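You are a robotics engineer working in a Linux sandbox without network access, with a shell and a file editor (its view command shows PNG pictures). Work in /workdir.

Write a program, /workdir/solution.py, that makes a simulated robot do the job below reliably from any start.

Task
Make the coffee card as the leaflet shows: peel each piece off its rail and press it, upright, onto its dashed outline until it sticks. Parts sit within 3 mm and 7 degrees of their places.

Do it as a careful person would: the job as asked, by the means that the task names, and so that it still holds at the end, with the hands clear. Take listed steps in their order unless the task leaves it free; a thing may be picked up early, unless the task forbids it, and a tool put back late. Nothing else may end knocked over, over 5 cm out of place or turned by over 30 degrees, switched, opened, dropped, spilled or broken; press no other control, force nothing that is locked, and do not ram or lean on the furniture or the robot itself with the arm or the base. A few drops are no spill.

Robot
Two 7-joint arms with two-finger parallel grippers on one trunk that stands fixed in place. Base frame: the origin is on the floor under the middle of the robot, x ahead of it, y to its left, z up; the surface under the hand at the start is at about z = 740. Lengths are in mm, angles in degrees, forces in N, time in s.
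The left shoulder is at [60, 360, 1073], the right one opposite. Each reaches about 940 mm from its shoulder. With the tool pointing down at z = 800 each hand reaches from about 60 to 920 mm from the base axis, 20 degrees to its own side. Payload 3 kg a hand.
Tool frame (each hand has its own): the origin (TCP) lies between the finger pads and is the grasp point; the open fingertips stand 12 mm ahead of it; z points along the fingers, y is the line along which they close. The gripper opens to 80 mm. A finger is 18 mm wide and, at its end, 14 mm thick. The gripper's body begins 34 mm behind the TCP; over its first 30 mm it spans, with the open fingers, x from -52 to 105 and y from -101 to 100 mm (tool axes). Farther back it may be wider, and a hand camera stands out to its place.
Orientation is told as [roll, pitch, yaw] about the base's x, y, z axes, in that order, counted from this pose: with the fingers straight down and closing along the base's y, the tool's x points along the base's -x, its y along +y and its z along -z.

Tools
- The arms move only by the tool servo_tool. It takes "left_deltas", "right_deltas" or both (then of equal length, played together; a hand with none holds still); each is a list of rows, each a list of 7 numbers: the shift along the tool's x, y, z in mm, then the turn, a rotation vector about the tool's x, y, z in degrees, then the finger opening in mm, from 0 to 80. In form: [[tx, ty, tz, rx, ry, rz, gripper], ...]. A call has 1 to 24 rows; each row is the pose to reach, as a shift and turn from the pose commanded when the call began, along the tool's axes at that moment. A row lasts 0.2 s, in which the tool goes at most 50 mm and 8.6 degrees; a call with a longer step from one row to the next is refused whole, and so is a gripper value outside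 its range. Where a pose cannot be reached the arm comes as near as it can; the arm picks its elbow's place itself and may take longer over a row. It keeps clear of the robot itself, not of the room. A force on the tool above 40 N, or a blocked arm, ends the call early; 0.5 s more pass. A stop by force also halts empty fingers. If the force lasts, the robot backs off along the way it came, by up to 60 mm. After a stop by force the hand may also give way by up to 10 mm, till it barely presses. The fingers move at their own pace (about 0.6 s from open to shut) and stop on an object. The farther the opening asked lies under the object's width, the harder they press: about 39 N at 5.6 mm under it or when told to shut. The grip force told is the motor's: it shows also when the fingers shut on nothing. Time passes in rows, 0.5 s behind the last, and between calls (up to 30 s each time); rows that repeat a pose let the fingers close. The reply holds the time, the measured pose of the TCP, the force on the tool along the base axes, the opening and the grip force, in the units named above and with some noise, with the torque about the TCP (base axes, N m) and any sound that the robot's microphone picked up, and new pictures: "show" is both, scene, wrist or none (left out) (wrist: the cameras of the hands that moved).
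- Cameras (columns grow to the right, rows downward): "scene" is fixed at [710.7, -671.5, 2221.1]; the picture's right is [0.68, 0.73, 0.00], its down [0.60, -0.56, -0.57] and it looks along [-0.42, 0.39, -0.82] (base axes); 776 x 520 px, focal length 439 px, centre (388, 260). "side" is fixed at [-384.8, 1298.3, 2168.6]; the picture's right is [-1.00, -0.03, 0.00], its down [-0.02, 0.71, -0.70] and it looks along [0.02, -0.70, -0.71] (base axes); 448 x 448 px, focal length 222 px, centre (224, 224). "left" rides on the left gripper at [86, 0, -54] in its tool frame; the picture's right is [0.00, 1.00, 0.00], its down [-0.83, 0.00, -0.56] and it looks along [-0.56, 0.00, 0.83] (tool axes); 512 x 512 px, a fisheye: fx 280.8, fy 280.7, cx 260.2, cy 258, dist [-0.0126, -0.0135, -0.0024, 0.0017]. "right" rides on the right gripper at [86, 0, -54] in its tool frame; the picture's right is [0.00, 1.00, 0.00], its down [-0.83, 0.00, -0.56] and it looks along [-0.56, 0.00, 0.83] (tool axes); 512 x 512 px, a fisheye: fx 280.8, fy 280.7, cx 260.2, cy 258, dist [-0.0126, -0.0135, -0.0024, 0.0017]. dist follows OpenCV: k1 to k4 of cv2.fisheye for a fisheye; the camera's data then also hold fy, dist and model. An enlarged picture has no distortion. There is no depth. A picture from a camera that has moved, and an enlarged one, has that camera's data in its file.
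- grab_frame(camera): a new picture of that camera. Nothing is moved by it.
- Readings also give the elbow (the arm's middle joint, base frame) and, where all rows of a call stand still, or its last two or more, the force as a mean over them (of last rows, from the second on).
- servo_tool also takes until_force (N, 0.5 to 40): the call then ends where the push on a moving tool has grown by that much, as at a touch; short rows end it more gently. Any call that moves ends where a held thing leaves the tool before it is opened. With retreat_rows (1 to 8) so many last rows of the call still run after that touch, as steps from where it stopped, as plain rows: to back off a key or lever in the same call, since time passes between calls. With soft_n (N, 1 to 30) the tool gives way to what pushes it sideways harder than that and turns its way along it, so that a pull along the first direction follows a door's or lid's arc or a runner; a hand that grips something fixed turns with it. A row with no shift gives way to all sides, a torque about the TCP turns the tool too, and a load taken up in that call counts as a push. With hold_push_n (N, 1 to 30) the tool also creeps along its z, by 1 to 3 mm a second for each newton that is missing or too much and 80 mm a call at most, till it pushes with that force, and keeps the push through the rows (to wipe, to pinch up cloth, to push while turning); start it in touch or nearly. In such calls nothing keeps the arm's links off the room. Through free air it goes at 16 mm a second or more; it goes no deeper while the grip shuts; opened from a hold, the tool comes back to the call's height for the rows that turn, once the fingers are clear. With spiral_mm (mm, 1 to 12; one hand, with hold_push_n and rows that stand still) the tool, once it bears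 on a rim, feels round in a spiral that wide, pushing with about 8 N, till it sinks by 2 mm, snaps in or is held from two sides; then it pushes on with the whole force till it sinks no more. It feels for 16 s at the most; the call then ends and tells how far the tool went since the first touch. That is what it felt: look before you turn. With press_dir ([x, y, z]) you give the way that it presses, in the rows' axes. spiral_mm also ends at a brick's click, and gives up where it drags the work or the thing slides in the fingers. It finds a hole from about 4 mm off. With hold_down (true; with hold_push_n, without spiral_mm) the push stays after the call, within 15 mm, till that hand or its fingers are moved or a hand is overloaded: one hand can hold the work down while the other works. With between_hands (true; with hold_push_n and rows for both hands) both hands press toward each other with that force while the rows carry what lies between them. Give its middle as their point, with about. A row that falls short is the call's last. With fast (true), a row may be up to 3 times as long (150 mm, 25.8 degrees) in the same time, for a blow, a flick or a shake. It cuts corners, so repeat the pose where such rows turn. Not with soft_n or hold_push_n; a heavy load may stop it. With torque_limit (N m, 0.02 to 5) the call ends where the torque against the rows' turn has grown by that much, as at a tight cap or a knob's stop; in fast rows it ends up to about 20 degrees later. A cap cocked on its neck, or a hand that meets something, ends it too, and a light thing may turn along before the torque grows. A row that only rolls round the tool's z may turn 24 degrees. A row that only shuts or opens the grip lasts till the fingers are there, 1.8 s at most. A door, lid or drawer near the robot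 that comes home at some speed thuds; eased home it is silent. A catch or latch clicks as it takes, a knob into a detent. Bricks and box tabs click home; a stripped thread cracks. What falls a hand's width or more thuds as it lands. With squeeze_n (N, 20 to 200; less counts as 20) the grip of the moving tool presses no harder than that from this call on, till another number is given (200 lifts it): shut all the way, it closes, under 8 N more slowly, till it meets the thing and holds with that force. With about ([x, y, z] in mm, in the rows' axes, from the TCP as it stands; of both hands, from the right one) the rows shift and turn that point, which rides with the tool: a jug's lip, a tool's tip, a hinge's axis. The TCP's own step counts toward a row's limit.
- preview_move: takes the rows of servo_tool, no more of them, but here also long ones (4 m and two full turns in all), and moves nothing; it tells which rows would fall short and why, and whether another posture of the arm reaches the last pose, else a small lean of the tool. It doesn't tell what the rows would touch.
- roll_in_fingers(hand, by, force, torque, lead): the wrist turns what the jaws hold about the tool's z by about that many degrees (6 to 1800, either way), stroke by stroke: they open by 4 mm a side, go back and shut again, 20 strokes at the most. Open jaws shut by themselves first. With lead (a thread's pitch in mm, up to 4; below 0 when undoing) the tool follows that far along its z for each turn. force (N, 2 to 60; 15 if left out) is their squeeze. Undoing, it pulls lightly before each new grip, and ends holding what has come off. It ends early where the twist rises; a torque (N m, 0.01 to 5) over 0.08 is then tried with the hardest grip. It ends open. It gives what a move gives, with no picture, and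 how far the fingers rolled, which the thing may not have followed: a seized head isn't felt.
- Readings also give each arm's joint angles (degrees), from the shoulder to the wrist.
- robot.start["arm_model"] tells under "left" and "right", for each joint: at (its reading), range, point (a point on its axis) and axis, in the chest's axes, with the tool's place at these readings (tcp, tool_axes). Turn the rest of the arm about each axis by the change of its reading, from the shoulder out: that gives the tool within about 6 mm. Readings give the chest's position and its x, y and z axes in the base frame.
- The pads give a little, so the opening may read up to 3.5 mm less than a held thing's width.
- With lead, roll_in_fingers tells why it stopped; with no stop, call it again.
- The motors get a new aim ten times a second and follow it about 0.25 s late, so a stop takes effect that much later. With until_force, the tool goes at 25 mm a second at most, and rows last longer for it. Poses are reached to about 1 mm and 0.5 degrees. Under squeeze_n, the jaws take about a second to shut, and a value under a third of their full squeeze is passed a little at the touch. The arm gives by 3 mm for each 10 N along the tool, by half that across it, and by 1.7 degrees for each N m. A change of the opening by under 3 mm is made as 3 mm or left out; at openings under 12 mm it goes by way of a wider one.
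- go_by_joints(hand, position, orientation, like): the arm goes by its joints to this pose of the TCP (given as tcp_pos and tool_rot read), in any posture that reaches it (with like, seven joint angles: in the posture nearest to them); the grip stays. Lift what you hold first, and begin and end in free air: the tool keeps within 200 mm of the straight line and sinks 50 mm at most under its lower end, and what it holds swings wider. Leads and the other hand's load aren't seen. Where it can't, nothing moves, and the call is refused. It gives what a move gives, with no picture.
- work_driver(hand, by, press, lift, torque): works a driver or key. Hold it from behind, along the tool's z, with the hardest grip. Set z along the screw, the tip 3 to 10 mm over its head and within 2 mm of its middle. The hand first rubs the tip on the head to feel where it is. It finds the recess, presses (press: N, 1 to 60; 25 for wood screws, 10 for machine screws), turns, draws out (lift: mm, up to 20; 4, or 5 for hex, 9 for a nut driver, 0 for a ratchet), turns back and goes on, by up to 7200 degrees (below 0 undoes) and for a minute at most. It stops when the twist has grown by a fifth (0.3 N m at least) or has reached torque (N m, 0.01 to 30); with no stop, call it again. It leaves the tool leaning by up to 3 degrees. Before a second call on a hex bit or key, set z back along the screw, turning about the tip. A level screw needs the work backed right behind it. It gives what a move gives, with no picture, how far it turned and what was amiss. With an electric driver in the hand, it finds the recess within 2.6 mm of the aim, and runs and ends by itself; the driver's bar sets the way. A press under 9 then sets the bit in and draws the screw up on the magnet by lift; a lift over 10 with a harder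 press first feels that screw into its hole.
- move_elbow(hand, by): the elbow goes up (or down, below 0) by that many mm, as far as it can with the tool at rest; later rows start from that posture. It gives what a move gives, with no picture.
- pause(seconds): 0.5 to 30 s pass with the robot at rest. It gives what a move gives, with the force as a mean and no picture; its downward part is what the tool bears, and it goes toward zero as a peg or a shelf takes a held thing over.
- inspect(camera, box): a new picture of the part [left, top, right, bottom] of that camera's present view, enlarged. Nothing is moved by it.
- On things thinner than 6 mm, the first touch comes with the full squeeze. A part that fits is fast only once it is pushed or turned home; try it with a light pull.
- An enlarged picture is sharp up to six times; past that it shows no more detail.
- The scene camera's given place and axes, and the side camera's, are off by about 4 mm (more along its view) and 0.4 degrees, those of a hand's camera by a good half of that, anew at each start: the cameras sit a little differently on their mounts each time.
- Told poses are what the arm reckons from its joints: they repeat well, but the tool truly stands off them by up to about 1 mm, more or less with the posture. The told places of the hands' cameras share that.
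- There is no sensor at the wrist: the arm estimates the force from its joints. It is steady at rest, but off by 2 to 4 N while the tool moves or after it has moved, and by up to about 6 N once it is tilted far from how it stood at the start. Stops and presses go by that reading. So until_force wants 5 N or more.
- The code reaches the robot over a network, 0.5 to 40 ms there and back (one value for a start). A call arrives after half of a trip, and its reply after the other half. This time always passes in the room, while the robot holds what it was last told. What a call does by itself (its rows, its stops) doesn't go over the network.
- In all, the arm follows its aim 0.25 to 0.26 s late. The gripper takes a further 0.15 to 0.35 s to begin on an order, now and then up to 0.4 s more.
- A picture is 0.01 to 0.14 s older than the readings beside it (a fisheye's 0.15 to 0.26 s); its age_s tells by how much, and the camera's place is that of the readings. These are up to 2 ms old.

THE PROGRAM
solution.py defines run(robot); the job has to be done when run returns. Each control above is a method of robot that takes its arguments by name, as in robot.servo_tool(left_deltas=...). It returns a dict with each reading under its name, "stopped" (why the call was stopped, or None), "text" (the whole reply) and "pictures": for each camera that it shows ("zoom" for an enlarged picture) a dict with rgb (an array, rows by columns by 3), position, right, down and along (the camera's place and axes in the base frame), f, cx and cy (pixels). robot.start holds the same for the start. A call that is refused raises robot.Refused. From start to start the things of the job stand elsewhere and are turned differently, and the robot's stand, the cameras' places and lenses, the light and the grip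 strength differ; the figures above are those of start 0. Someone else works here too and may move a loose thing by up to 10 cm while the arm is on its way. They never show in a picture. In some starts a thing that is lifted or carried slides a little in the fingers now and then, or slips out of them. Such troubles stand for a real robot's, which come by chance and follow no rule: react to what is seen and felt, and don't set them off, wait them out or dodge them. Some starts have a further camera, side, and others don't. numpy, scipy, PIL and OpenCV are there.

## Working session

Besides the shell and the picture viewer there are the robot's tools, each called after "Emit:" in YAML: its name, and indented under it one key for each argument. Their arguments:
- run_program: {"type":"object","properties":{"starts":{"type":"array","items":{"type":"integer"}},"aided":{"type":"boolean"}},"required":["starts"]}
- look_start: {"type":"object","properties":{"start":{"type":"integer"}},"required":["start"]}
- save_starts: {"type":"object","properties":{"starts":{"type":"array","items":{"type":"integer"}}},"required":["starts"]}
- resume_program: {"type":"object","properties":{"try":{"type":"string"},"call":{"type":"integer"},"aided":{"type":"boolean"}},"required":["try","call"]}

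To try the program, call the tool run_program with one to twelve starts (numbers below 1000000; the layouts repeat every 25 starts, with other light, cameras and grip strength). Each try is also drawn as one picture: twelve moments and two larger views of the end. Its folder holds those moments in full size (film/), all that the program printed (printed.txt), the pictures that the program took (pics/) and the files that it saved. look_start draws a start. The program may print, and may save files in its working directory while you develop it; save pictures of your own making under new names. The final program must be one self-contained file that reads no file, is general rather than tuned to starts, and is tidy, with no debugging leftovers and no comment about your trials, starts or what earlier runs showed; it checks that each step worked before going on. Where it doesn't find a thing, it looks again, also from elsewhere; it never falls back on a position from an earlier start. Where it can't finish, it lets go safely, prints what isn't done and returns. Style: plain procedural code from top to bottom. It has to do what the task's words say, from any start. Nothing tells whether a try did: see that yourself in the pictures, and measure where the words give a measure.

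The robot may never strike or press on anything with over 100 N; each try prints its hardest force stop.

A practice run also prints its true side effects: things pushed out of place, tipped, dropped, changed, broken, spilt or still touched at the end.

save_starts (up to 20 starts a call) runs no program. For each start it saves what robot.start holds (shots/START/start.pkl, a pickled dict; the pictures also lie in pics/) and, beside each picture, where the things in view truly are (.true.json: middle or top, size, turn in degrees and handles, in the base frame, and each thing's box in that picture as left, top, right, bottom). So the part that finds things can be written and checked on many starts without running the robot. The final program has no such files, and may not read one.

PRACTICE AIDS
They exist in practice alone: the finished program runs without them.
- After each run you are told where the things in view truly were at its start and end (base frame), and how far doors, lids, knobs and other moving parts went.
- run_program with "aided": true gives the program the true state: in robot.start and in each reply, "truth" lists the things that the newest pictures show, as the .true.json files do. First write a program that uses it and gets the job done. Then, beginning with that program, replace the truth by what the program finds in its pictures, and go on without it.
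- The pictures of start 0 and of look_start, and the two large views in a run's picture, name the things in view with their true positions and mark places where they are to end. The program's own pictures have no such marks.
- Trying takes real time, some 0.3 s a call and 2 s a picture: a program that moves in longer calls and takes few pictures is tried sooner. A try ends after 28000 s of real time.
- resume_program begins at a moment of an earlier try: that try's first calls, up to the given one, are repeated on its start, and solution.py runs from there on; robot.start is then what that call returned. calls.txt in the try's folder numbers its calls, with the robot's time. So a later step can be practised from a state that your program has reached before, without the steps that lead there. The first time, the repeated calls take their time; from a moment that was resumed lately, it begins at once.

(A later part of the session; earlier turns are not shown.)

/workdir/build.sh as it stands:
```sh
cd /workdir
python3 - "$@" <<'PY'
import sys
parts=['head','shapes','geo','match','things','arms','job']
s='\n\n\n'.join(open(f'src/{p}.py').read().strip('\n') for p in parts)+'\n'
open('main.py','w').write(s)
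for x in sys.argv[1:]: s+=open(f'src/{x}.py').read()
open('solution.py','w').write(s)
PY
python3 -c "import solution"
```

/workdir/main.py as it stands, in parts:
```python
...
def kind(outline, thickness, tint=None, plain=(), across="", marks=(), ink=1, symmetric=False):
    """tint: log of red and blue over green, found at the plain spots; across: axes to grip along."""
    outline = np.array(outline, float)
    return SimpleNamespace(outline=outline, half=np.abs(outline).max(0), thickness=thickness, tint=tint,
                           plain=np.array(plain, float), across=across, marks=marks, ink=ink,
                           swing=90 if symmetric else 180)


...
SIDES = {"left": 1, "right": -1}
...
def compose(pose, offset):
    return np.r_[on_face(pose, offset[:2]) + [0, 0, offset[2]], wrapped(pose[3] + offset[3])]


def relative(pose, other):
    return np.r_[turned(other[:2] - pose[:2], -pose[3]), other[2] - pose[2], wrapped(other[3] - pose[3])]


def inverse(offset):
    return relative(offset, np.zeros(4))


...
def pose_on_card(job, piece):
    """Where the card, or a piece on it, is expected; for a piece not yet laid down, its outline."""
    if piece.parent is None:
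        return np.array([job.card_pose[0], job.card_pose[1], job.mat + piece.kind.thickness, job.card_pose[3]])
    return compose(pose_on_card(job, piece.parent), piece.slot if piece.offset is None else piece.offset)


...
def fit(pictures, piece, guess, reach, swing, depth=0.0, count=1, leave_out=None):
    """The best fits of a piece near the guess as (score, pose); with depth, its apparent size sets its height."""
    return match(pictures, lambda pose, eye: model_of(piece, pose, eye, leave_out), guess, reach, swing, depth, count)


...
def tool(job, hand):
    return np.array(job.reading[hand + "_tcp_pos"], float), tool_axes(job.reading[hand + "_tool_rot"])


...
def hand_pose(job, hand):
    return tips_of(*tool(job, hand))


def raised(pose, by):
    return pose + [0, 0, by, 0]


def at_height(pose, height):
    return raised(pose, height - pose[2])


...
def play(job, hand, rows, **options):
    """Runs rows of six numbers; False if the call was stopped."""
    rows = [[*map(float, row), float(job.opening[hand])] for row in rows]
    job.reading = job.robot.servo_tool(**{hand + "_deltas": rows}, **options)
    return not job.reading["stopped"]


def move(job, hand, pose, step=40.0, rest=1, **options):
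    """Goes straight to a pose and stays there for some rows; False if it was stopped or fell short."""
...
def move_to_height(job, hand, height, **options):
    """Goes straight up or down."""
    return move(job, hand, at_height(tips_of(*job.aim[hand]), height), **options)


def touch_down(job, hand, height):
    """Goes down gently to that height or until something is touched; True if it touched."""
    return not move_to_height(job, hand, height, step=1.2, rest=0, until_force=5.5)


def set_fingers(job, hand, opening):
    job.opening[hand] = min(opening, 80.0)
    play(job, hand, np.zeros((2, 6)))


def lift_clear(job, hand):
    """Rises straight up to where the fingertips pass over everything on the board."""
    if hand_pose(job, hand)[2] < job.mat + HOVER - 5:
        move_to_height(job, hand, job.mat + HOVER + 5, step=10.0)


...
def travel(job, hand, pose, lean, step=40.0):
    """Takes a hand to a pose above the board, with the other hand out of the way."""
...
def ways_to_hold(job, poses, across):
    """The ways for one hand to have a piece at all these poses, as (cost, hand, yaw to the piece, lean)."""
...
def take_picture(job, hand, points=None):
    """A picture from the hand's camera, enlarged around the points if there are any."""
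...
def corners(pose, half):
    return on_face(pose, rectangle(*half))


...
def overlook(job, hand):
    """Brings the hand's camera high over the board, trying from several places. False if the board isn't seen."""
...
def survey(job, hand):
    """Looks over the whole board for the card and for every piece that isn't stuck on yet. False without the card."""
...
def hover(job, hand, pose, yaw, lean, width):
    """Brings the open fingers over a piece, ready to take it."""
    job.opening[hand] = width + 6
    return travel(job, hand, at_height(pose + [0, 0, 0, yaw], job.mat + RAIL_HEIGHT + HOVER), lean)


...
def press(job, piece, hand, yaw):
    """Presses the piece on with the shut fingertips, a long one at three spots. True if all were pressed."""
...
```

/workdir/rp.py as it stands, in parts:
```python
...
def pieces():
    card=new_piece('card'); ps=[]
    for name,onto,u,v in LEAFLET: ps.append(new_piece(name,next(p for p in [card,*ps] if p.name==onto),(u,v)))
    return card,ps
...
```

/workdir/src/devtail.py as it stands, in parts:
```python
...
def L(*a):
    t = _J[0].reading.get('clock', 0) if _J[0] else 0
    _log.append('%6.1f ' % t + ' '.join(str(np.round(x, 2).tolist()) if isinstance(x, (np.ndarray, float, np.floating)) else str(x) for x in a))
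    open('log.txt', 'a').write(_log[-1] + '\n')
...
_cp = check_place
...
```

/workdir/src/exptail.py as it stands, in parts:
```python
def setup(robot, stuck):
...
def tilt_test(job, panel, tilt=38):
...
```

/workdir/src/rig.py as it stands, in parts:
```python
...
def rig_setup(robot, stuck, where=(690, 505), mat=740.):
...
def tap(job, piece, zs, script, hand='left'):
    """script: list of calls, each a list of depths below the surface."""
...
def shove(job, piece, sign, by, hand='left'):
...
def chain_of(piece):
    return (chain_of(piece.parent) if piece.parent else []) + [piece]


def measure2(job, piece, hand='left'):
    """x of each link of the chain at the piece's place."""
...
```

```bash
cd /workdir && cat >> src/rig.py <<'EOF'


ROLL = [0.0]; _ta = tool_axes
def tool_axes(a):
    return _ta([a[0] + (ROLL[0] if isinstance(a[0], int) else 0), a[1], a[2]])


def snap(job, piece, hand='left'):
    """Breaks the piece's bond by squeezing between its edge and its parent's."""
    parent = piece.parent; pose = pose_on_card(job, parent)
    side = 1 if (piece.offset - piece.slot)[1] > 0 else -1
    by = min(abs((piece.offset - piece.slot)[1]) + 1.2, 3.5); by = max(by, 2.2)
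    hi, lo = piece.offset[1] + side * piece.kind.half[1], -side * parent.kind.half[1]
    width = abs(hi - lo); z_hi, z_lo = pose[2] + 1.0, pose[2] - parent.kind.thickness + 0.6
    ROLL[0] = float(side * np.degrees(np.arctan2(z_hi - z_lo, width + 3)))
    g = compose(pose, np.array([piece.offset[0], (hi + lo) / 2, (z_hi + z_lo) / 2 - pose[2], 0]))
    job.opening[hand] = width + 5
    move(job, hand, raised(g, 10), step=20., rest=1); move(job, hand, g, step=3., rest=1)
    set_fingers(job, hand, width - by - 0.7); set_fingers(job, hand, width + 5)
    move(job, hand, raised(g, 10), step=5., rest=0); ROLL[0] = 0.0


def free_trials(job, piece, plan, hand='left'):
    measure2(job, piece); measure2(job, piece); spot = pose_on_card(job, piece)
    set_fingers(job, hand, 0.0); move(job, hand, raised(spot, 8), step=20.0, rest=0); move(job, hand, raised(spot, 2), step=4.0, rest=2)
    touch_down(job, hand, spot[2] - 6); move_to_height(job, hand, spot[2] - 1.0, step=1., rest=3); zs = hand_pose(job, hand)[2]
    move_to_height(job, hand, spot[2] + 8, step=5.0, rest=0)
    home = job.card_pose[0]; res = {}
    for k in range(max(n for _, _, n in plan)):
        for label, script, n in plan:
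            if k >= n: continue
            snap(job, piece); m = measure2(job, piece); broke = abs(m[-1] - m[-2]) > 0.7
            if callable(script):
                set_fingers(job, hand, 0.0); f = script(job, hand, at_height(pose_on_card(job, piece), zs)); f = [] if f in (True, False, None) else f
            else: f = tap(job, piece, zs, script)
            drag = measure2(job, piece)
            sign = -1 if job.card_pose[0] > home else 1
            shove(job, piece, sign, 2.3); m = measure2(job, piece); d = np.abs(np.diff(m))
            L('TRIAL', label, 'broke', broke, 'drag', drag, 'test', m, 'F', np.array(f), 'turn', piece.offset[3])
            res.setdefault(label, []).append(('' if broke else '~') + ('+' if d.max() < 0.7 and m[0] * sign > 0.9 else '?' if d.max() < 0.7 else 'X' + chain_of(piece)[int(d.argmax()) + 1].name[0] + '%.1f' % (m[int(d.argmax())] * sign)))
    for label, out in res.items(): print(piece.name, label, ' '.join(out))


def only_touch(job, hand, spot):
    move(job, hand, raised(spot, 10), step=20.0, rest=0); move(job, hand, raised(spot, 3), step=4.0, rest=2)
    touch_down(job, hand, spot[2] - 7); play(job, hand, np.zeros((6, 6)))
    move_to_height(job, hand, spot[2] + 10, step=5.0, rest=0)
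EOF
cat > src/exp1.py <<'EOF'


def run(robot):
    job = rig_setup(robot, (0, 2, 3, 4, 6, 10, 11, 12), (690, 504))
    travel(job, 'left', np.array([660, 505, 800, -90.]), 0.)
    one = lambda d, n=6: [[-1.5, d] + [d] * n, [-2]]
    ramp = [list(np.arange(-1, 6.1, 0.5)) + [6] * 5, list(np.arange(6, -1.6, -0.5))]
    free_trials(job, job.pieces[6], [('old', push, 14), ('touch', only_touch, 14), ('d0.8', one(0.8), 14), ('d2.5', one(2.5), 14), ('ramp6', ramp, 14)])
EOF
sh build.sh devtail exptail rig exp1
```

```text
(no output)
```

Emit:
resume_program:
  try: "039_start6"
  call: 240

```text
start 6: the program ran to its end; ended at 2582 s after 1499 calls; force stops 0; side effects: none; picture: runs/044_start6/film.png
truly, at the start (base frame, mm): tan ribbed panel middle [680.0, 285.0, 760.0], turned -90.0 degrees; white lower panel middle [585.0, 285.0, 760.0], turned -90.0 degrees; red cup cutout middle [595.0, -165.0, 761.0], turned -90.0 degrees; steam cutout middle [680.0, -166.0, 761.0], turned -90.0 degrees; teal cup cutout middle [595.0, -220.0, 761.0], turned -90.0 degrees; steam cutout middle [680.0, -221.0, 761.0], turned -90.0 degrees; yellow cup cutout middle [595.0, -110.0, 761.0], turned -90.0 degrees; steam cutout middle [680.0, -111.0, 761.0], turned -90.0 degrees; oval coffee label middle [770.0, 330.0, 761.0], turned -90.0 degrees; pink greeting banner middle [770.0, 240.0, 761.0], turned -90.0 degrees; green project board middle [680.0, 60.0, 749.0], turned -90.0 degrees; large brown card middle [680.0, 60.0, 751.0], turned -90.0 degrees
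truly, at the end (base frame, mm): tan ribbed panel middle [679.0, 285.0, 760.0], turned -90.0 degrees; white lower panel middle [645.0, 496.0, 742.0], turned -87.0 degrees; red cup cutout middle [644.0, 562.0, 744.0], turned -90.0 degrees; steam cutout middle [680.0, -166.0, 761.0], turned -90.0 degrees; small heart cutout middle [651.0, 433.0, 747.0], turned -86.0 degrees; teal cup cutout middle [646.0, 468.0, 744.0], turned -86.0 degrees; steam cutout middle [680.0, -221.0, 761.0], turned -90.0 degrees; small heart cutout middle [648.0, 471.0, 747.0], turned -86.0 degrees; yellow cup cutout middle [650.0, 432.0, 744.0], turned -86.0 degrees; steam cutout middle [680.0, -111.0, 761.0], turned -90.0 degrees; small heart cutout middle [648.0, 564.0, 747.0], turned -91.0 degrees; oval coffee label middle [646.0, 515.0, 744.0], turned -86.0 degrees; pink greeting banner middle [769.0, 240.0, 761.0], turned -90.0 degrees; large brown card middle [675.0, 498.0, 740.0], turned -87.0 degrees
oval old + + + + + + ~+ + ~+ ~+ ~+ ~+ ~+ ~+
oval touch + + + + Xw2.4 ~+ + + ~+ + ~Xw2.6 ~+ ~+ ~Xw2.1
oval d0.8 Xo1.0 Xo0.0 + + + ~+ + ~+ ~+ + + ~+ ~+ ~+
oval d2.5 + + + + Xo1.4 Xw2.0 ~+ + ~+ ~+ ~+ ~+ ~+ ~+
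oval ramp6 + + + + + + ~+ + ~+ ~+ ~+ ~+ ~+ ~+
```

```bash
cd /workdir && grep "TRIAL" runs/044_start6/log.txt | sed 's/TRIAL //; s/broke //; s/, /,/g; s/drag //; s/test //' | awk '{print $2,$3,$4,$5,$7}' | sed -n '1,40p'; grep -v "fit\|held" runs/044_start6/log.txt | awk '$1>2130 && $1<2160' | cut -c1-120 | head -14
```

```text
old True [-0.2,-0.42,-0.09] [-2.2,-1.7,-2.22] []
touch True [-0.1,0.4,-0.18] [-2.37,-2.06,-2.06] []
d0.8 True [-0.43,-0.48,-0.43] [0.93,0.97,1.84] [[1.7,0.2]]
d2.5 True [-0.75,-0.66,-0.69] [-2.07,-2.2,-2.17] [[6.5,-0.3]]
ramp6 True [0.02,0.01,-0.04] [1.83,1.8,1.85] [[12.9,-0.1]]
old True [-0.05,0.0,-0.03] [1.42,1.44,1.45] []
touch True [0.5,0.26,0.34] [2.09,2.24,2.19] []
d0.8 True [0.7,0.61,0.5] [-0.13,-0.0,-2.44] [[1.9,-0.2]]
d2.5 True [-0.3,-0.44,-0.49] [-2.47,-2.68,-2.4] [[3.7,0.0]]
ramp6 True [-0.26,-0.23,-0.27] [1.82,1.74,1.8] [[12.1,-0.1]]
old True [-0.05,-0.08,-0.05] [-2.27,-2.84,-2.29] []
touch True [0.14,0.19,0.15] [2.03,1.99,2.01] []
d0.8 True [0.3,0.25,0.18] [-2.37,-2.41,-2.37] [[0.6,-0.2]]
d2.5 True [-0.06,-0.24,-0.16] [-2.53,-2.42,-2.48] [[5.2,0.1]]
ramp6 True [-0.75,-0.74,-0.74] [-2.7,-2.69,-2.69] [[11.7,-0.3]]
old True [0.18,0.08,0.15] [1.99,2.05,2.01] []
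touch True [0.44,0.42,0.35] [-2.87,-2.92,-2.84] []
d0.8 True [0.43,0.16,0.3] [-2.6,-2.37,-2.4] [[0.4,-0.2]]
d2.5 True [-0.28,-0.48,-0.41] [1.99,2.09,2.05] [[5.7,0.0]]
ramp6 True [-0.96,-0.96,-0.96] [-2.28,-2.2,-2.19] [[12.0,-0.4]]
old True [-0.22,-0.42,-0.34] [1.6,1.58,1.61] []
touch True [0.32,0.28,0.32] [-2.42,-5.73,-2.59] []
d0.8 True [-0.04,-0.07,-0.02] [-2.86,-2.87,-2.88] [[1.3,-0.1]]
d2.5 True [-0.21,-0.16,-0.2] [-2.51,-1.37,-2.57] [[3.0,-0.3]]
ramp6 True [0.11,0.06,0.11] [-2.2,-2.13,-2.15] [[11.7,-0.2]]
old True [0.2,0.21,0.17] [1.82,1.83,1.83] []
touch False [0.09,0.13,0.07] [2.26,2.2,2.24] []
d0.8 False [-0.24,-0.26,-0.23] [1.7,1.67,1.67] [[2.6,-0.2]]
d2.5 True [-0.27,-0.25,-0.23] [1.98,0.82,1.95] [[4.9,-0.3]]
ramp6 True [-0.56,-0.54,-0.54] [1.72,1.7,1.79] [[13.0,-0.4]]
old False [0.18,0.21,0.05] [2.44,2.54,2.47] []
touch True [-0.03,-0.05,-0.05] [-2.73,-2.7,-2.71] []
d0.8 True [-0.3,-0.3,-0.33] [2.14,2.19,2.18] [[1.0,0.0]]
d2.5 False [0.05,-0.03,-0.07] [1.85,1.81,1.82] [[1.8,-0.2]]
ramp6 False [-1.06,-0.96,-1.02] [2.07,2.01,2.05] [[11.4,-0.3]]
old True [0.21,0.68,0.2] [-2.73,-3.18,-2.68] []
touch True [-0.27,-0.31,-0.26] [2.31,2.27,2.25] []
d0.8 False [0.11,0.18,0.11] [1.98,1.33,1.91] [[1.6,0.1]]
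d2.5 True [-0.26,-0.24,-0.3] [2.14,2.55,2.11] [[3.3,-0.1]]
ramp6 True [-0.89,-0.81,-0.8] [2.39,2.83,2.28] [[11.4,-0.3]]
2130.3          l 9 [648.9, 516.5, 746.1, -85.9] err [-0.2, 0.4, 7.1, -0.3] F [-1.8, 0.3, -2.0] gap 0.0 30.2 stopped in 
2134.6          l 19 [649.0, 516.6, 745.7, -85.7] err [4.2, 1.5, 15.6, -0.2] F [-4.5, 2.1, 28.2] gap 0.0 29.5  
2136.6          l 7 [649.1, 516.4, 746.1, -85.6] err [-0.0, 0.2, 0.0, -0.0] F [-0.7, 0.9, -1.0] gap 0.0 30.3  
2137.5          l 2 [649.6, 516.1, 755.1, -85.6] err [0.5, -0.2, -0.9, -0.0] F [-0.4, 0.9, -0.9] gap 0.0 29.8  
2139.0          l 5 [657.2, 515.8, 782.2, -85.6] err [-0.0, -0.2, 0.2, -0.0] F [-2.0, -0.1, -1.0] gap 76.3 0.1  
2139.0 M2 [0.87, 0.48, 0.88] [-0.13, -0.02, -0.08]
2141.1          l 2 [657.2, 515.7, 782.1, -85.6] err [-0.0, -0.3, 0.1, -0.0] F [-2.2, -0.2, -0.8] gap 33.4 0.2  
2144.4          l 14 [649.0, 515.9, 743.9, -85.6] err [-0.1, -0.3, -0.2, -0.1] F [-0.4, 1.0, -1.4] gap 33.4 0.0  
2146.6          l 8 [655.1, 516.5, 743.9, -85.6] err [-0.0, -0.2, -0.2, -0.1] F [-1.8, 0.5, -1.6] gap 33.4 0.0  
2147.7          l 3 [649.5, 516.6, 751.8, -85.6] err [0.4, 0.4, -0.3, -0.1] F [-0.8, 0.8, -1.4] gap 33.4 0.1  
2149.3          l 5 [657.2, 515.9, 781.8, -85.6] err [0.1, -0.3, -0.2, -0.1] F [-1.7, 2.7, -2.6] gap 76.1 0.1  
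2149.3 M2 [0.88, 0.46, 0.88] [1.97, 2.33, 1.96]
2149.3 TRIAL old broke False drag [-0.13, -0.02, -0.08] test [1.97, 2.33, 1.96] F [] turn 0.67
2151.1          l 3 [640.1, 515.8, 752.9, -86.7] err [-0.2, -0.0, 0.1, -0.1] F [-0.6, 1.0, -0.6] gap 52.1 0.1  
```

```bash
cd /workdir && tail -1 runs/039_start6/calls.txt; cat > src/exp1.py <<'EOF'


def run(robot):
    job = rig_setup(robot, (0, 2, 3, 4, 6, 10, 11, 12), (678, 498))
    job.card_pose[3] = -94
    travel(job, 'left', np.array([660, 505, 800, -90.]), 0.)
    for k in range(5):
        tilt_test(job, job.pieces[0], 45)
EOF
sh build.sh devtail exptail rig exp1
```

```text
721 1080.5 s inspect
```

Emit:
resume_program:
  try: "039_start6"
  call: 721

```text
start 6: the program ran to its end; ended at 1236 s after 95 calls; force stops 0; side effects: none; picture: runs/045_start6/film.png
truly, at the start (base frame, mm): tan ribbed panel middle [680.0, 285.0, 760.0], turned -90.0 degrees; white lower panel middle [585.0, 285.0, 760.0], turned -90.0 degrees; red cup cutout middle [595.0, -165.0, 761.0], turned -90.0 degrees; steam cutout middle [680.0, -166.0, 761.0], turned -90.0 degrees; teal cup cutout middle [595.0, -220.0, 761.0], turned -90.0 degrees; steam cutout middle [680.0, -221.0, 761.0], turned -90.0 degrees; yellow cup cutout middle [595.0, -110.0, 761.0], turned -90.0 degrees; steam cutout middle [680.0, -111.0, 761.0], turned -90.0 degrees; oval coffee label middle [770.0, 330.0, 761.0], turned -90.0 degrees; pink greeting banner middle [770.0, 240.0, 761.0], turned -90.0 degrees; green project board middle [680.0, 60.0, 749.0], turned -90.0 degrees; large brown card middle [680.0, 60.0, 751.0], turned -90.0 degrees
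truly, at the end (base frame, mm): tan ribbed panel middle [679.0, 285.0, 760.0], turned -90.0 degrees; white lower panel middle [644.0, 501.0, 742.0], turned -93.0 degrees; red cup cutout middle [653.0, 566.0, 744.0], turned -94.0 degrees; steam cutout middle [680.0, -166.0, 761.0], turned -90.0 degrees; small heart cutout middle [646.0, 437.0, 747.0], turned -93.0 degrees; teal cup cutout middle [648.0, 472.0, 744.0], turned -93.0 degrees; steam cutout middle [680.0, -221.0, 761.0], turned -90.0 degrees; small heart cutout middle [648.0, 474.0, 747.0], turned -93.0 degrees; yellow cup cutout middle [646.0, 436.0, 744.0], turned -93.0 degrees; steam cutout middle [680.0, -111.0, 761.0], turned -90.0 degrees; small heart cutout middle [653.0, 567.0, 747.0], turned -93.0 degrees; oval coffee label middle [650.0, 519.0, 744.0], turned -93.0 degrees; pink greeting banner middle [769.0, 240.0, 761.0], turned -90.0 degrees; large brown card middle [675.0, 499.0, 740.0], turned -93.0 degrees; green project board middle [680.0, 60.0, 749.0], turned -90.0 degrees
tilt pics 3 ye:0.5(0.7>0.7) he:0.5(0.7>0.8) te:0.5(0.7>0.7) he:0.6(0.6>0.6) re:0.8(0.7>0.7) he:0.8(0.9>0.9) ov:0.6(0.9>0.9)
tilt pics 6 ye:0.4(0.7>0.7) he:0.4(0.8>0.8) te:0.1(0.7>0.7) he:0.1(0.6>0.6) re:0.5(0.7>0.7) he:0.5(0.9>0.9) ov:0.2(0.9>0.9)
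tilt pics 9 ye:0.9(0.7>0.6) he:0.9(0.8>0.7) te:0.3(0.7>0.7) he:0.4(0.6>0.6) re:0.3(0.7>0.7) he:0.3(0.9>0.9) ov:0.1(0.9>0.9)
tilt pics 12 ye:1.0(0.7>0.6) he:1.2(0.8>0.7) te:0.8(0.7>0.7) he:0.8(0.6>0.6) re:0.8(0.7>0.7) he:0.7(0.9>0.9) ov:0.7(0.9>0.9)
tilt pics 15 ye:0.3(0.7>0.7) he:0.3(0.8>0.8) te:0.4(0.7>0.7) he:0.4(0.6>0.6) re:0.4(0.7>0.7) he:0.5(0.9>0.9) ov:0.4(0.9>0.9)
```

```bash
cd /workdir && cat >> src/rig.py <<'EOF'


def grab_white(job, hand='left'):
    panel = job.pieces[0]; width = 56.0
    pose = pose_on_card(job, panel)
    hover(job, hand, pose, 0, 0.0, width); _cp(job, panel, hand); pose = pose_on_card(job, panel); g = pose.copy()
    move(job, hand, raised(g, 10), step=10.); move(job, hand, raised(g, 2), step=4.); touch_down(job, hand, g[2] - 8)
    g = at_height(g, hand_pose(job, hand)[2] + 0.1); move(job, hand, g, step=2.)
    set_fingers(job, hand, width + 2); set_fingers(job, hand, width - 4)
    held = relative(hand_pose(job, hand), pose); g = hand_pose(job, hand)
    move(job, hand, raised(g, 12), step=1.5)
    return g, held


def seat(job, g, hand='left'):
    for dx, dy, dt in ((0, 0, 0), (.8, 0, 0), (-.8, 0, 0), (0, .8, 0), (0, -.8, 0), (.8, .8, 0), (-.8, -.8, 0), (.8, -.8, 0), (-.8, .8, 0), (0, 0, .7), (0, 0, -.7), (1.6, 0, 0), (-1.6, 0, 0), (0, 1.6, 0), (0, -1.6, 0)):
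        move(job, hand, g + [dx, dy, 6, dt], step=15., rest=2); move(job, hand, g + [dx, dy, 0.1, dt], step=1.2, rest=2)
        if hand_pose(job, hand)[2] < g[2] + 0.9: break
    L('SEAT', dx, dy, dt, hand_pose(job, hand)[2] - g[2])
    set_fingers(job, hand, 62); lift_clear(job, hand)


def tilt2(job, tilt=45, hand='left'):
    panel = job.pieces[0]; g, held = grab_white(job); up = raised(g, 110); move(job, hand, up, step=15., rest=3)
    def look():
        now = compose(hand_pose(job, hand), held); p = take_picture(job, hand, corners(now, panel.kind.half + [15, 40])); p['blind'] = []; r = []
        def walk(q, at):
            for c in q.children:
                if c.stuck:
                    sc, w = fit([p], c, compose(at, c.offset), 2, 3)[0]; r.append((c.name[0] + c.parent.name[0], sc, w)); walk(c, compose(at, c.offset))
        walk(panel, now)
        return r, fit([p], job.card, compose(now, inverse(panel.offset)), 2, 2, leave_out=panel)[0][0]
    a, card = look()
    job.lean[hand] = tilt; move(job, hand, up, rest=3); job.lean[hand] = 0; move(job, hand, up, rest=4)
    b, card2 = look()
    d = np.array([(x[2] - y[2])[:2] for x, y in zip(a, b)]); d = np.linalg.norm(d - np.median(d, 0), axis=1)
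    bad = [x[0] for x, y, e in zip(a, b, d) if e > 1.2 or y[1] < x[1] - 0.25]
    seat(job, g)
    return bad, 'card %.1f>%.1f' % (card, card2)
EOF
cat > src/exp1.py <<'EOF'


def run(robot):
    job = rig_setup(robot, (0, 2, 3, 4, 6, 10, 11, 12), (675, 499)); hand = 'left'
    job.card_pose[3] = -93
    travel(job, 'left', np.array([660, 505, 800, -90.]), 0.)
    measure2(job, job.pieces[6]); measure2(job, job.pieces[6]); card = pose_on_card(job, job.card)
    g, held = grab_white(job); rel = relative(card, g)
    move(job, hand, raised(g, 60), step=10.)
    job.mat = 751.; job.mat_felt = dict.fromkeys(SIDES, job.mat); job.card_pose = np.array([678.6, 58.6, 752, -89.6])
    g = compose(job.card_pose, rel); move(job, hand, raised(g, 45), step=20.); seat(job, g)
    for k in range(4): print('plain', tilt2(job))
    for k in range(6):
        for i in (6, 10, 11, 12):
            p = job.pieces[i]; hover(job, hand, pose_on_card(job, p), 0, 0., 40); _cp(job, p, hand); press(job, p, hand, 0)
        r = tilt2(job); print('pressed', r)
        if r[0]: break
EOF
sh build.sh devtail exptail rig exp1; tail -1 runs/045_start6/calls.txt; grep "fit card" runs/035_start6/log.txt | tail -3 | cut -c1-120
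```

```text
816 1235.9 s servo_tool
 104.4     fit card pic 12 [0.84, 0.68, 0.64] [678.88, 58.56, 752.0, -89.74] dz 0.0 guess [679.58, 58.33, 752.0, -89.83]
 378.1     fit card pic 52 [0.75] [678.14, 58.49, 752.4, -89.72] dz 0.0 guess [678.5, 58.51, 752.4, -89.84] t 0.3
 378.1     fit card pic 52 [0.75, 0.59, 0.59] [678.14, 58.49, 752.4, -89.72] dz 0.0 guess [678.5, 58.51, 752.4, -89.84] 
```

Emit:
resume_program:
  try: "039_start6"
  call: 721

```text
start 6: the program crashed; ended at 1141 s after 38 calls; force stops 0; side effects: cc white is still touched; picture: runs/046_start6/film.png
truly, at the start (base frame, mm): tan ribbed panel middle [680.0, 285.0, 760.0], turned -90.0 degrees; white lower panel middle [585.0, 285.0, 760.0], turned -90.0 degrees; red cup cutout middle [595.0, -165.0, 761.0], turned -90.0 degrees; steam cutout middle [680.0, -166.0, 761.0], turned -90.0 degrees; teal cup cutout middle [595.0, -220.0, 761.0], turned -90.0 degrees; steam cutout middle [680.0, -221.0, 761.0], turned -90.0 degrees; yellow cup cutout middle [595.0, -110.0, 761.0], turned -90.0 degrees; steam cutout middle [680.0, -111.0, 761.0], turned -90.0 degrees; oval coffee label middle [770.0, 330.0, 761.0], turned -90.0 degrees; pink greeting banner middle [770.0, 240.0, 761.0], turned -90.0 degrees; green project board middle [680.0, 60.0, 749.0], turned -90.0 degrees; large brown card middle [680.0, 60.0, 751.0], turned -90.0 degrees
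truly, at the end (base frame, mm): tan ribbed panel middle [679.0, 285.0, 760.0], turned -90.0 degrees; white lower panel middle [649.0, 60.0, 862.0], turned -89.0 degrees; red cup cutout middle [653.0, 125.0, 864.0], turned -90.0 degrees; steam cutout middle [680.0, -166.0, 761.0], turned -90.0 degrees; small heart cutout middle [655.0, -4.0, 867.0], turned -89.0 degrees; teal cup cutout middle [655.0, 32.0, 864.0], turned -89.0 degrees; steam cutout middle [680.0, -221.0, 761.0], turned -90.0 degrees; small heart cutout middle [654.0, 34.0, 867.0], turned -89.0 degrees; yellow cup cutout middle [655.0, -5.0, 864.0], turned -90.0 degrees; steam cutout middle [680.0, -111.0, 761.0], turned -90.0 degrees; small heart cutout middle [653.0, 127.0, 867.0], turned -90.0 degrees; oval coffee label middle [653.0, 79.0, 864.0], turned -89.0 degrees; pink greeting banner middle [769.0, 240.0, 761.0], turned -90.0 degrees; green project board middle [680.0, 60.0, 749.0], turned -90.0 degrees; coffee card leaflet middle [961.0, 103.0, 873.0], turned -91.0 degrees
Traceback (most recent call last):
  File "solution.py", line 1421, in run
    for k in range(4): print('plain', tilt2(job))
                                      ~~~~~^^^^^
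  File "solution.py", line 1403, in tilt2
    a, card = look()
              ~~~~^^
  File "solution.py", line 1402, in look
    return r, fit([p], job.card, compose(now, inverse(panel.offset)), 2, 2, leave_out=panel)[0][0]
                                              ~~~~~~~^^^^^^^^^^^^^^
  File "solution.py", line 136, in inverse
    return relative(offset, np.zeros(4))
  File "solution.py", line 132, in relative
    return np.r_[turned(other[:2] - pose[:2], -pose[3]), other[2] - pose[2], wrapped(other[3] - pose[3])]
                                    ~~~~^^^^
TypeError: 'NoneType' object is not subscriptable
```

```bash
cd /workdir && grep "fit\|SEAT\|check_place\|colour" runs/046_start6/log.txt | tail -22 | cut -c1-110; python3 - <<'EOF'
s=open('/workdir/src/rig.py').read()
s=s.replace("""    hover(job, hand, pose, 0, 0.0, width); _cp(job, panel, hand); pose = pose_on_card(job, panel); g = pose.copy()
""","""    hover(job, hand, pose, 0, 0.0, width); keep = panel.offset
    if not _cp(job, panel, hand): panel.offset = keep; measure2(job, panel); hover(job, hand, pose_on_card(job, panel), 0, 0.0, width)
    pose = pose_on_card(job, panel); g = pose.copy()
""")
open('/workdir/src/rig.py','w').write(s)
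EOF
sh build.sh devtail exptail rig exp1
```

```text
1092.7     fit card pic 2 [0.9] [677.89, 496.42, 741.0, -94.19] dz 0.0 guess [678.13, 496.34, 741.0, -94.17] t
1092.7     fit white panel pic 2 [0.79] [647.21, 498.52, 743.0, -94.03] dz 0.0 guess [647.42, 498.39, 743.0, -
1092.7     fit oval pic 2 [0.86] [653.17, 516.92, 746.0, -94.33] dz 0.0 guess [653.35, 516.8, 746.0, -94.27] t
1094.8   check_place ...
1094.8     fit card pic 3 [0.92] [677.85, 496.42, 741.0, -94.18] dz 0.0 guess [677.89, 496.42, 741.0, -94.19] 
1094.8     fit card pic 3 [0.92, 0.66, 0.65] [677.85, 496.42, 741.0, -94.18] dz 0.0 guess [677.89, 496.42, 741
1094.8     fit white panel pic 3 [0.82] [647.28, 498.58, 743.0, -94.01] dz 0.0 guess [647.43, 498.65, 743.0, -
1094.8   check_place => True 0.1,-0.1,0.2
1117.5 SEAT 0 0 0 0.3
1121.5   check_place ...
1121.5     fit card pic 4 [0.18] [679.13, 61.36, 752.0, -89.59] dz 0.0 guess [678.6, 58.6, 752.0, -89.6] t 0.4
1121.5     fit card pic 4 [0.34, 0.33, 0.3] [673.1, 49.42, 752.0, -89.38] dz 0.0 guess [678.6, 58.6, 752.0, -8
1123.9     fit card pic 5 [0.17] [679.51, 61.03, 752.0, -89.71] dz 0.0 guess [678.6, 58.6, 752.0, -89.6] t 0.3
1123.9     fit card pic 5 [0.31, 0.3, 0.3] [683.52, 48.61, 752.0, -89.48] dz 0.0 guess [678.6, 58.6, 752.0, -8
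1126.3   check_place => False UNSEEN
1140.5     fit yellow cup pic 6 [0.54] [654.41, -3.23, 867.0, -89.36] dz 0.0 guess [654.25, -6.37, 867.0, -89.
1140.5     fit heart pic 6 [0.75] [653.54, -1.95, 870.0, -89.09] dz 0.0 guess [653.74, -4.58, 870.0, -89.6] t 
1140.5     fit teal cup pic 6 [0.48] [653.72, 32.77, 867.0, -89.06] dz 0.0 guess [653.99, 30.53, 867.0, -89.6]
1140.5     fit heart pic 6 [0.6] [653.53, 34.9, 870.0, -87.44] dz 0.0 guess [653.48, 32.32, 870.0, -89.6] t 0.
1140.5     fit red cup pic 6 [0.6] [652.54, 124.35, 867.0, -90.01] dz 0.0 guess [653.35, 123.42, 867.0, -89.6]
1140.5     fit heart pic 6 [0.91] [652.48, 126.1, 870.0, -89.87] dz 0.0 guess [652.83, 125.22, 870.0, -89.6] t
1140.5     fit oval pic 6 [0.84] [652.31, 80.01, 867.0, -89.77] dz 0.0 guess [652.82, 77.09, 867.0, -89.9] t 0
```

```bash
cd /workdir && python3 - <<'EOF'
s=open('/workdir/src/rig.py').read()
s=s.replace("""    g = at_height(g, hand_pose(job, hand)[2] + 0.1); move(job, hand, g, step=2.)
    set_fingers(job, hand, width + 2); set_fingers(job, hand, width - 4)
    held = relative(hand_pose(job, hand), pose); g""","""    g = at_height(g, hand_pose(job, hand)[2] + 0.6); move(job, hand, raised(g, 1.5), step=2., rest=1); move(job, hand, g, step=2., rest=2)
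    set_fingers(job, hand, width + 2); set_fingers(job, hand, width - 4)
    held = relative(hand_pose(job, hand), pose); g""")
open('/workdir/src/rig.py','w').write(s)
s=open('/workdir/src/exp1.py').read()
s=s.replace("[678.6, 58.6, 752, -89.6]","[678.6, 58.6, 752, -89.7]")
open('/workdir/src/exp1.py','w').write(s)
EOF
sh build.sh devtail exptail rig exp1
```

```text
(no output)
```

Emit:
resume_program:
  try: "039_start6"
  call: 721

```text
start 6: the program crashed; ended at 1516 s after 282 calls; force stops 0; side effects: none; picture: runs/047_start6/film.png
truly, at the start (base frame, mm): tan ribbed panel middle [680.0, 285.0, 760.0], turned -90.0 degrees; white lower panel middle [585.0, 285.0, 760.0], turned -90.0 degrees; red cup cutout middle [595.0, -165.0, 761.0], turned -90.0 degrees; steam cutout middle [680.0, -166.0, 761.0], turned -90.0 degrees; teal cup cutout middle [595.0, -220.0, 761.0], turned -90.0 degrees; steam cutout middle [680.0, -221.0, 761.0], turned -90.0 degrees; yellow cup cutout middle [595.0, -110.0, 761.0], turned -90.0 degrees; steam cutout middle [680.0, -111.0, 761.0], turned -90.0 degrees; oval coffee label middle [770.0, 330.0, 761.0], turned -90.0 degrees; pink greeting banner middle [770.0, 240.0, 761.0], turned -90.0 degrees; green project board middle [680.0, 60.0, 749.0], turned -90.0 degrees; large brown card middle [680.0, 60.0, 751.0], turned -90.0 degrees
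truly, at the end (base frame, mm): tan ribbed panel middle [679.0, 285.0, 760.0], turned -90.0 degrees; white lower panel middle [646.0, 56.0, 756.0], turned -86.0 degrees; red cup cutout middle [646.0, 121.0, 758.0], turned -86.0 degrees; steam cutout middle [680.0, -166.0, 761.0], turned -90.0 degrees; small heart cutout middle [656.0, -7.0, 761.0], turned -85.0 degrees; teal cup cutout middle [654.0, 28.0, 758.0], turned -86.0 degrees; steam cutout middle [680.0, -221.0, 761.0], turned -90.0 degrees; small heart cutout middle [653.0, 30.0, 761.0], turned -85.0 degrees; yellow cup cutout middle [657.0, -8.0, 758.0], turned -86.0 degrees; steam cutout middle [680.0, -111.0, 761.0], turned -90.0 degrees; small heart cutout middle [647.0, 123.0, 761.0], turned -86.0 degrees; oval coffee label middle [649.0, 75.0, 758.0], turned -86.0 degrees; pink greeting banner middle [769.0, 240.0, 761.0], turned -90.0 degrees; large brown card middle [679.0, 58.0, 754.0], turned -87.0 degrees; green project board middle [680.0, 60.0, 749.0], turned -90.0 degrees; coffee card leaflet middle [961.0, 103.0, 873.0], turned -91.0 degrees
', r)
  File "solution.py", line 1396, in tilt2
    panel = job.pieces[0]; g, held = grab_white(job); up = raised(g, 110); move(job, hand, up, step=15., rest=3)
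                                     ~~~~~~~~~~^^^^^
  File "solution.py", line 1377, in grab_white
    if not _cp(job, panel, hand): panel.offset = keep; measure2(job, panel); hover(job, hand, pose_on_card(job, panel), 0, 0.0, width)
           ~~~^^^^^^^^^^^^^^^^^^
  File "solution.py", line 922, in g
    _J[0] = a[0]; L(' ', name, '...'); r = f(*a, **k); L(' ', name, '=>', *show(a, r)); return r
                                           ~^^^^^^^^^
  File "solution.py", line 771, in check_place
    for pose in find([picture], piece, pose_on_card(job, piece), 10, 15):
                ~~~~^^^^^^^^^^^^^^^^^^^^^^^^^^^^^^^^^^^^^^^^^^^^^^^^^^^^
  File "solution.py", line 360, in find
    return [pose for score, pose in fit(pictures, piece, guess, reach, swing, depth, count)
                                    ~~~^^^^^^^^^^^^^^^^^^^^^^^^^^^^^^^^^^^^^^^^^^^^^^^^^^^^
  File "solution.py", line 888, in fit
    r = _fit(pictures, piece, *a, **k)
  File "solution.py", line 355, in fit
    return match(pictures, lambda pose, eye: model_of(piece, pose, eye, leave_out), guess, reach, swing, depth, count)
  File "solution.py", line 883, in match
    t = _time.process_time(); r = _match(pictures, model_at, guess, reach, swing, depth, count)
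                                  ~~~~~~^^^^^^^^^^^^^^^^^^^^^^^^^^^^^^^^^^^^^^^^^^^^^^^^^^^^^^^
  File "solution.py", line 256, in match
    model = model_at(guess, eye)
  File "solution.py", line 355, in <lambda>
    return match(pictures, lambda pose, eye: model_of(piece, pose, eye, leave_out), guess, reach, swing, depth, count)
                                             ~~~~~~~~^^^^^^^^^^^^^^^^^^^^^^^^^^^^^
  File "solution.py", line 331, in model_of
    offset, part = child.offset, model_of(child, compose(pose, child.offset), eye, leave_out)
                                 ~~~~~~~~^^^^^^^^^^^^^^^^^^^^^^^^^^^^^^^^^^^^^^^^^^^^^^^^^^^^
  File "solution.py", line 331, in model_of
    offset, part = child.offset, model_of(child, compose(pose, child.offset), eye, leave_out)
                                                 ~~~~~~~^^^^^^^^^^^^^^^^^^^^
  File "solution.py", line 128, in compose
    return np.r_[on_face(pose, offset[:2]) + [0, 0, offset[2]], wrapped(pose[3] + offset[3])]
                               ~~~~~~^^^^
TypeError: 'NoneType' object is not subscriptable
```

```bash
cd /workdir && cat runs/047_start6/printed.txt | head -8 | cut -c1-200; grep "SEAT\|check_place =>\|press =>" runs/047_start6/log.txt | cut -c1-80 | tr '\n' ';'
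```

```text
plain ([], 'card 0.7>0.6')
plain (['rw', 'hr'], 'card 0.7>0.6')
plain (['hr'], 'card 0.2>0.2')
plain ([], 'card 0.4>0.4')
pressed ([], 'card 0.4>0.4')
Traceback (most recent call last):
1095.0   check_place => True 0.0,-0.1,0.1;1130.4 SEAT 0 -0.8 0 -0.2;1134.4   check_place => True 0.8,-0.3,0.6;1163.2 SEAT 0.8 0 0 0.1;1167.2   check_place => True 0.7,-0.2,0.6;1236.3 SEAT 0 -1.6 0 0.9;1242.9   check_place => True 4.1,-0.4,1.0;1268.9 SEAT 0 0 0 0.6;1272.9   check_place => True 4.7,0.0,1.7;1298.2 SEAT 0 0 0 0.3;1302.0   check_place => True -0.3,-0.7,-0.3;1316.4   press => True P;1317.9   check_place => True 0.1,1.1,0.5;1332.0   press => True P;1333.8   check_place => True 0.1,0.4,1.1;1347.6   press => True P;1348.9   check_place => True 0.6,0.0,0.5;1363.2   press => True P;1367.1   check_place => True 4.2,0.1,1.6;1436.8 SEAT 0 -1.6 0 0.9;1445.5   check_place => False UNSEEN;1459.2   press => True P;1462.6   check_place => True 0.4,1.2,1.2;1477.2   press => True P;1478.9   check_place => True 0.2,0.8,1.5;1492.8   press => True P;1497.8   check_place => False UNSEEN;1511.7   press => True P;
```

```bash
cd /workdir && cat > src/blowtail.py <<'EOF'


def offsets(job, hand='left'):
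    out = {}
    for i, p in enumerate(job.pieces):
        if not p.stuck: continue
        keep = p.offset
        ways = [w for w in ways_to_hold(job, [pose_on_card(job, p)], 'v') if w[1:3] == (hand, 0)]
        lean = min(ways, default=[15])[-1]
        job.opening[hand] = 80; travel(job, hand, at_height(pose_on_card(job, p) - [10, 0, 0, 0], job.mat + 38), lean)
        if _cp(job, p, hand): out[i] = p.offset.copy()
        else: p.offset = keep
    return out


def blow(job, speed=50., hand='left'):
    overlook(job, hand); board = job.board
    end = compose(board, np.array([-330., 0, 0, 0])); g = np.array([end[0], end[1] + 110, job.mat - 7.5, -90.])
    lean = min([w for w in ways_to_hold(job, [g], 'v') if w[1:3] == (hand, 0)], default=[15])[-1]
    job.opening[hand] = 0; travel(job, hand, raised(g, 50), lean); move(job, hand, g, step=12., rest=2)
    move(job, hand, g + [0, -135, 0, 0], step=speed + 18, rest=2, fast=True)
    L('BLOW', hand_pose(job, hand) - g, job.reading['stopped'])
    job.aim[hand] = tool(job, hand); move(job, hand, hand_pose(job, hand) + [0, 15, 0, 0], step=10.); lift_clear(job, hand); move_to_height(job, hand, job.mat + 80)
    job.opening[hand] = 80; old = job.board.copy(); survey(job, hand)
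    return job.board - old


def after(job):
    if not any(p.stuck for p in job.pieces): return
    a = offsets(job); moved = blow(job); b = offsets(job)
    print('board', np.round(moved[:2]), 'slips', ' '.join('%d:%.1f' % (i, np.linalg.norm((a[i] - b[i])[:2])) if i in a and i in b else '%d:?' % i for i, p in enumerate(job.pieces) if p.stuck))
EOF
cat > src/exp1.py <<'EOF'


def run(robot):
    job = setup(robot, (0, 2, 3, 4, 6, 10, 11, 12))
    after(job)
EOF
sh build.sh devtail exptail blowtail exp1
```

```text
(no output)
```

Emit:
resume_program:
  try: "035_start6"
  call: 204

```text
start 6: the program ran to its end; ended at 394 s after 64 calls; force stops 0; side effects: none; picture: runs/048_start6/film.png
truly, at the start (base frame, mm): tan ribbed panel middle [680.0, 285.0, 760.0], turned -90.0 degrees; white lower panel middle [585.0, 285.0, 760.0], turned -90.0 degrees; red cup cutout middle [595.0, -165.0, 761.0], turned -90.0 degrees; steam cutout middle [680.0, -166.0, 761.0], turned -90.0 degrees; teal cup cutout middle [595.0, -220.0, 761.0], turned -90.0 degrees; steam cutout middle [680.0, -221.0, 761.0], turned -90.0 degrees; yellow cup cutout middle [595.0, -110.0, 761.0], turned -90.0 degrees; steam cutout middle [680.0, -111.0, 761.0], turned -90.0 degrees; oval coffee label middle [770.0, 330.0, 761.0], turned -90.0 degrees; pink greeting banner middle [770.0, 240.0, 761.0], turned -90.0 degrees; green project board middle [680.0, 60.0, 749.0], turned -90.0 degrees; large brown card middle [680.0, 60.0, 751.0], turned -90.0 degrees
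truly, at the end (base frame, mm): tan ribbed panel middle [678.0, 249.0, 760.0], turned -90.0 degrees; white lower panel middle [648.0, 25.0, 753.0], turned -90.0 degrees; red cup cutout middle [654.0, 93.0, 755.0], turned -91.0 degrees; steam cutout middle [680.0, -201.0, 761.0], turned -90.0 degrees; small heart cutout middle [654.0, -34.0, 758.0], turned -90.0 degrees; teal cup cutout middle [654.0, 0.0, 755.0], turned -90.0 degrees; steam cutout middle [680.0, -256.0, 761.0], turned -90.0 degrees; small heart cutout middle [654.0, 3.0, 758.0], turned -89.0 degrees; yellow cup cutout middle [655.0, -36.0, 755.0], turned -91.0 degrees; steam cutout middle [680.0, -146.0, 761.0], turned -90.0 degrees; small heart cutout middle [654.0, 96.0, 758.0], turned -90.0 degrees; oval coffee label middle [653.0, 47.0, 755.0], turned -90.0 degrees; pink greeting banner middle [769.0, 205.0, 761.0], turned -90.0 degrees; large brown card middle [679.0, 25.0, 751.0], turned -90.0 degrees; green project board middle [679.0, 24.0, 749.0], turned -90.0 degrees; coffee card leaflet middle [961.0, 103.0, 873.0], turned -91.0 degrees
board [ -0. -36.] slips 0:3.3 2:0.2 3:0.2 4:0.1 6:0.2 10:1.1 11:0.7 12:1.1
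```

```bash
cd /workdir && cat > src/exp1.py <<'EOF'


def run(robot):
    job = setup(robot, 13)
    after(job)
EOF
sh build.sh devtail exptail blowtail exp1
```

```text
(no output)
```

Emit:
resume_program:
  try: "029_start6"
  call: 403

```text
start 6: the program ran to its end; ended at 719 s after 84 calls; force stops 0; side effects: none; picture: runs/049_start6/film.png
truly, at the start (base frame, mm): tan ribbed panel middle [680.0, 285.0, 760.0], turned -90.0 degrees; white lower panel middle [585.0, 285.0, 760.0], turned -90.0 degrees; red cup cutout middle [595.0, -165.0, 761.0], turned -90.0 degrees; steam cutout middle [680.0, -166.0, 761.0], turned -90.0 degrees; teal cup cutout middle [595.0, -220.0, 761.0], turned -90.0 degrees; steam cutout middle [680.0, -221.0, 761.0], turned -90.0 degrees; yellow cup cutout middle [595.0, -110.0, 761.0], turned -90.0 degrees; steam cutout middle [680.0, -111.0, 761.0], turned -90.0 degrees; oval coffee label middle [770.0, 330.0, 761.0], turned -90.0 degrees; pink greeting banner middle [770.0, 240.0, 761.0], turned -90.0 degrees; green project board middle [680.0, 60.0, 749.0], turned -90.0 degrees; large brown card middle [680.0, 60.0, 751.0], turned -90.0 degrees
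truly, at the end (base frame, mm): tan ribbed panel middle [710.0, 25.0, 753.0], turned -90.0 degrees; white lower panel middle [649.0, 24.0, 753.0], turned -90.0 degrees; red cup cutout middle [655.0, 90.0, 755.0], turned -90.0 degrees; steam cutout middle [701.0, -38.0, 755.0], turned -90.0 degrees; small heart cutout middle [654.0, -37.0, 758.0], turned -89.0 degrees; teal cup cutout middle [654.0, -4.0, 755.0], turned -90.0 degrees; steam cutout middle [700.0, -2.0, 755.0], turned -89.0 degrees; small heart cutout middle [654.0, -3.0, 758.0], turned -89.0 degrees; yellow cup cutout middle [655.0, -41.0, 755.0], turned -90.0 degrees; steam cutout middle [701.0, 91.0, 755.0], turned -90.0 degrees; small heart cutout middle [655.0, 91.0, 758.0], turned -90.0 degrees; oval coffee label middle [654.0, 43.0, 755.0], turned -90.0 degrees; pink greeting banner middle [720.0, 45.0, 755.0], turned -90.0 degrees; large brown card middle [679.0, 24.0, 751.0], turned -90.0 degrees; green project board middle [679.0, 24.0, 749.0], turned -90.0 degrees; coffee card leaflet middle [961.0, 103.0, 873.0], turned -91.0 degrees
board [  0. -36.] slips 0:0.1 1:0.2 2:0.2 3:0.1 4:0.1 5:0.4 6:0.0 7:0.2 8:0.1 9:0.1 10:0.0 11:0.0 12:3.1
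```

```bash
cd /workdir && grep -v "fit\|held" runs/029_start6/log.txt | grep -B2 -A9 "press \.\.\." | tail -39 | grep -v "check_place\|ERR\|--" | cut -c1-128 | sed 's/, /,/g; s/   */ /g'
```

```text
 529.1 press ...
 530.9 r 2 [655.8,126.4,783.5,89.6] err [0.6,0.3,0.3,-0.0] F [-1.3,-0.3,1.3] gap 0.0 29.7 
 531.6 r 1 [654.4,127.0,769.6,89.2] err [-0.6,0.6,0.4,-0.0] F [-0.9,-0.8,2.1] gap 0.0 29.4 
 532.9 r 4 [654.8,125.9,761.8,89.1] err [-0.3,-0.5,-0.4,-0.1] F [0.3,-1.7,0.5] gap 0.0 30.2 
 534.8 r 9 [655.4,126.4,759.1,89.1] err [0.4,0.2,6.9,-0.1] F [0.1,-1.9,1.6] gap 0.0 29.8 stopped in row 7 (righ
 539.2 r 19 [655.4,126.4,758.6,89.1] err [3.6,2.9,15.5,-0.1] F [-1.7,-2.6,24.3] gap 0.0 29.8 
 541.1 r 7 [655.2,126.4,759.1,89.1] err [0.1,0.1,0.0,-0.1] F [0.0,-1.8,1.7] gap 0.0 29.5 
 542.3 r 3 [655.0,126.1,769.3,89.1] err [-0.2,-0.2,0.1,-0.1] F [0.0,-1.8,0.6] gap 0.0 29.4 
 543.6 r 4 [654.9,126.6,784.3,89.1] err [-0.1,0.2,0.1,-0.1] F [-0.1,-1.5,0.4] gap 23.1 0.1 
 543.6 press => True P
 568.7 press ...
 570.5 r 2 [653.9,32.7,783.7,90.3] err [-0.1,0.2,0.4,-0.2] F [-1.2,-0.5,0.5] gap 0.0 29.4 
 571.2 r 1 [653.6,31.6,769.2,90.3] err [-0.1,-0.2,-0.1,0.0] F [-1.4,-1.1,0.9] gap 0.0 29.9 
 572.5 r 4 [653.6,31.6,762.6,90.4] err [-0.1,-0.2,0.3,0.1] F [-2.0,-1.2,2.0] gap 0.0 29.6 
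 574.4 r 9 [653.5,31.5,759.0,90.4] err [-0.2,-0.3,6.7,0.1] F [-2.7,-1.0,2.1] gap 0.0 29.2 stopped in row 7 (rig
 578.8 r 19 [653.5,31.5,758.6,90.3] err [3.6,2.2,15.6,0.0] F [-3.2,-1.7,27.3] gap 0.0 29.5 
 580.7 r 7 [653.4,31.5,759.0,90.3] err [-0.2,-0.2,0.0,0.0] F [-2.7,-0.9,2.5] gap 0.0 29.1 
 581.9 r 3 [653.5,31.3,769.4,90.3] err [-0.1,-0.4,0.1,0.0] F [-1.7,-1.6,1.5] gap 0.0 29.6 
 583.2 r 4 [653.6,32.3,784.3,90.3] err [-0.0,0.5,0.0,0.0] F [0.1,-1.0,1.5] gap 23.1 0.0 
 583.2 press => True P
 608.0 press ...
 609.5 r 2 [653.8,-4.3,783.6,89.8] err [-0.1,0.2,0.2,0.0] F [0.1,-0.5,1.1] gap 0.0 29.8 
 610.2 r 1 [653.9,-4.9,769.6,89.8] err [0.3,0.2,0.2,0.1] F [-0.3,-1.0,0.8] gap 0.0 29.5 
 611.6 r 4 [653.6,-5.3,762.8,89.8] err [0.0,-0.2,0.4,0.1] F [0.2,-0.9,1.0] gap 0.0 30.0 
 613.2 r 9 [653.5,-5.1,759.0,89.8] err [-0.1,0.1,6.6,0.1] F [0.1,-1.1,1.6] gap 0.0 29.9 stopped in row 5 (right
 617.5 r 19 [653.4,-5.1,758.5,89.8] err [3.5,2.3,15.5,0.1] F [-1.2,-3.7,26.6] gap 0.0 29.3 
 619.5 r 7 [653.3,-5.2,759.0,89.8] err [-0.3,-0.0,0.0,0.1] F [0.3,-1.3,1.7] gap 0.0 29.5 
 620.6 r 3 [653.3,-5.2,769.7,89.8] err [-0.2,-0.0,0.3,0.1] F [1.1,-2.0,0.7] gap 0.0 29.8 
 621.9 r 4 [652.9,-5.5,784.2,89.8] err [-0.7,-0.4,-0.2,0.1] F [-0.4,-2.0,2.0] gap 23.1 0.0 
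 621.9 press => True P
```

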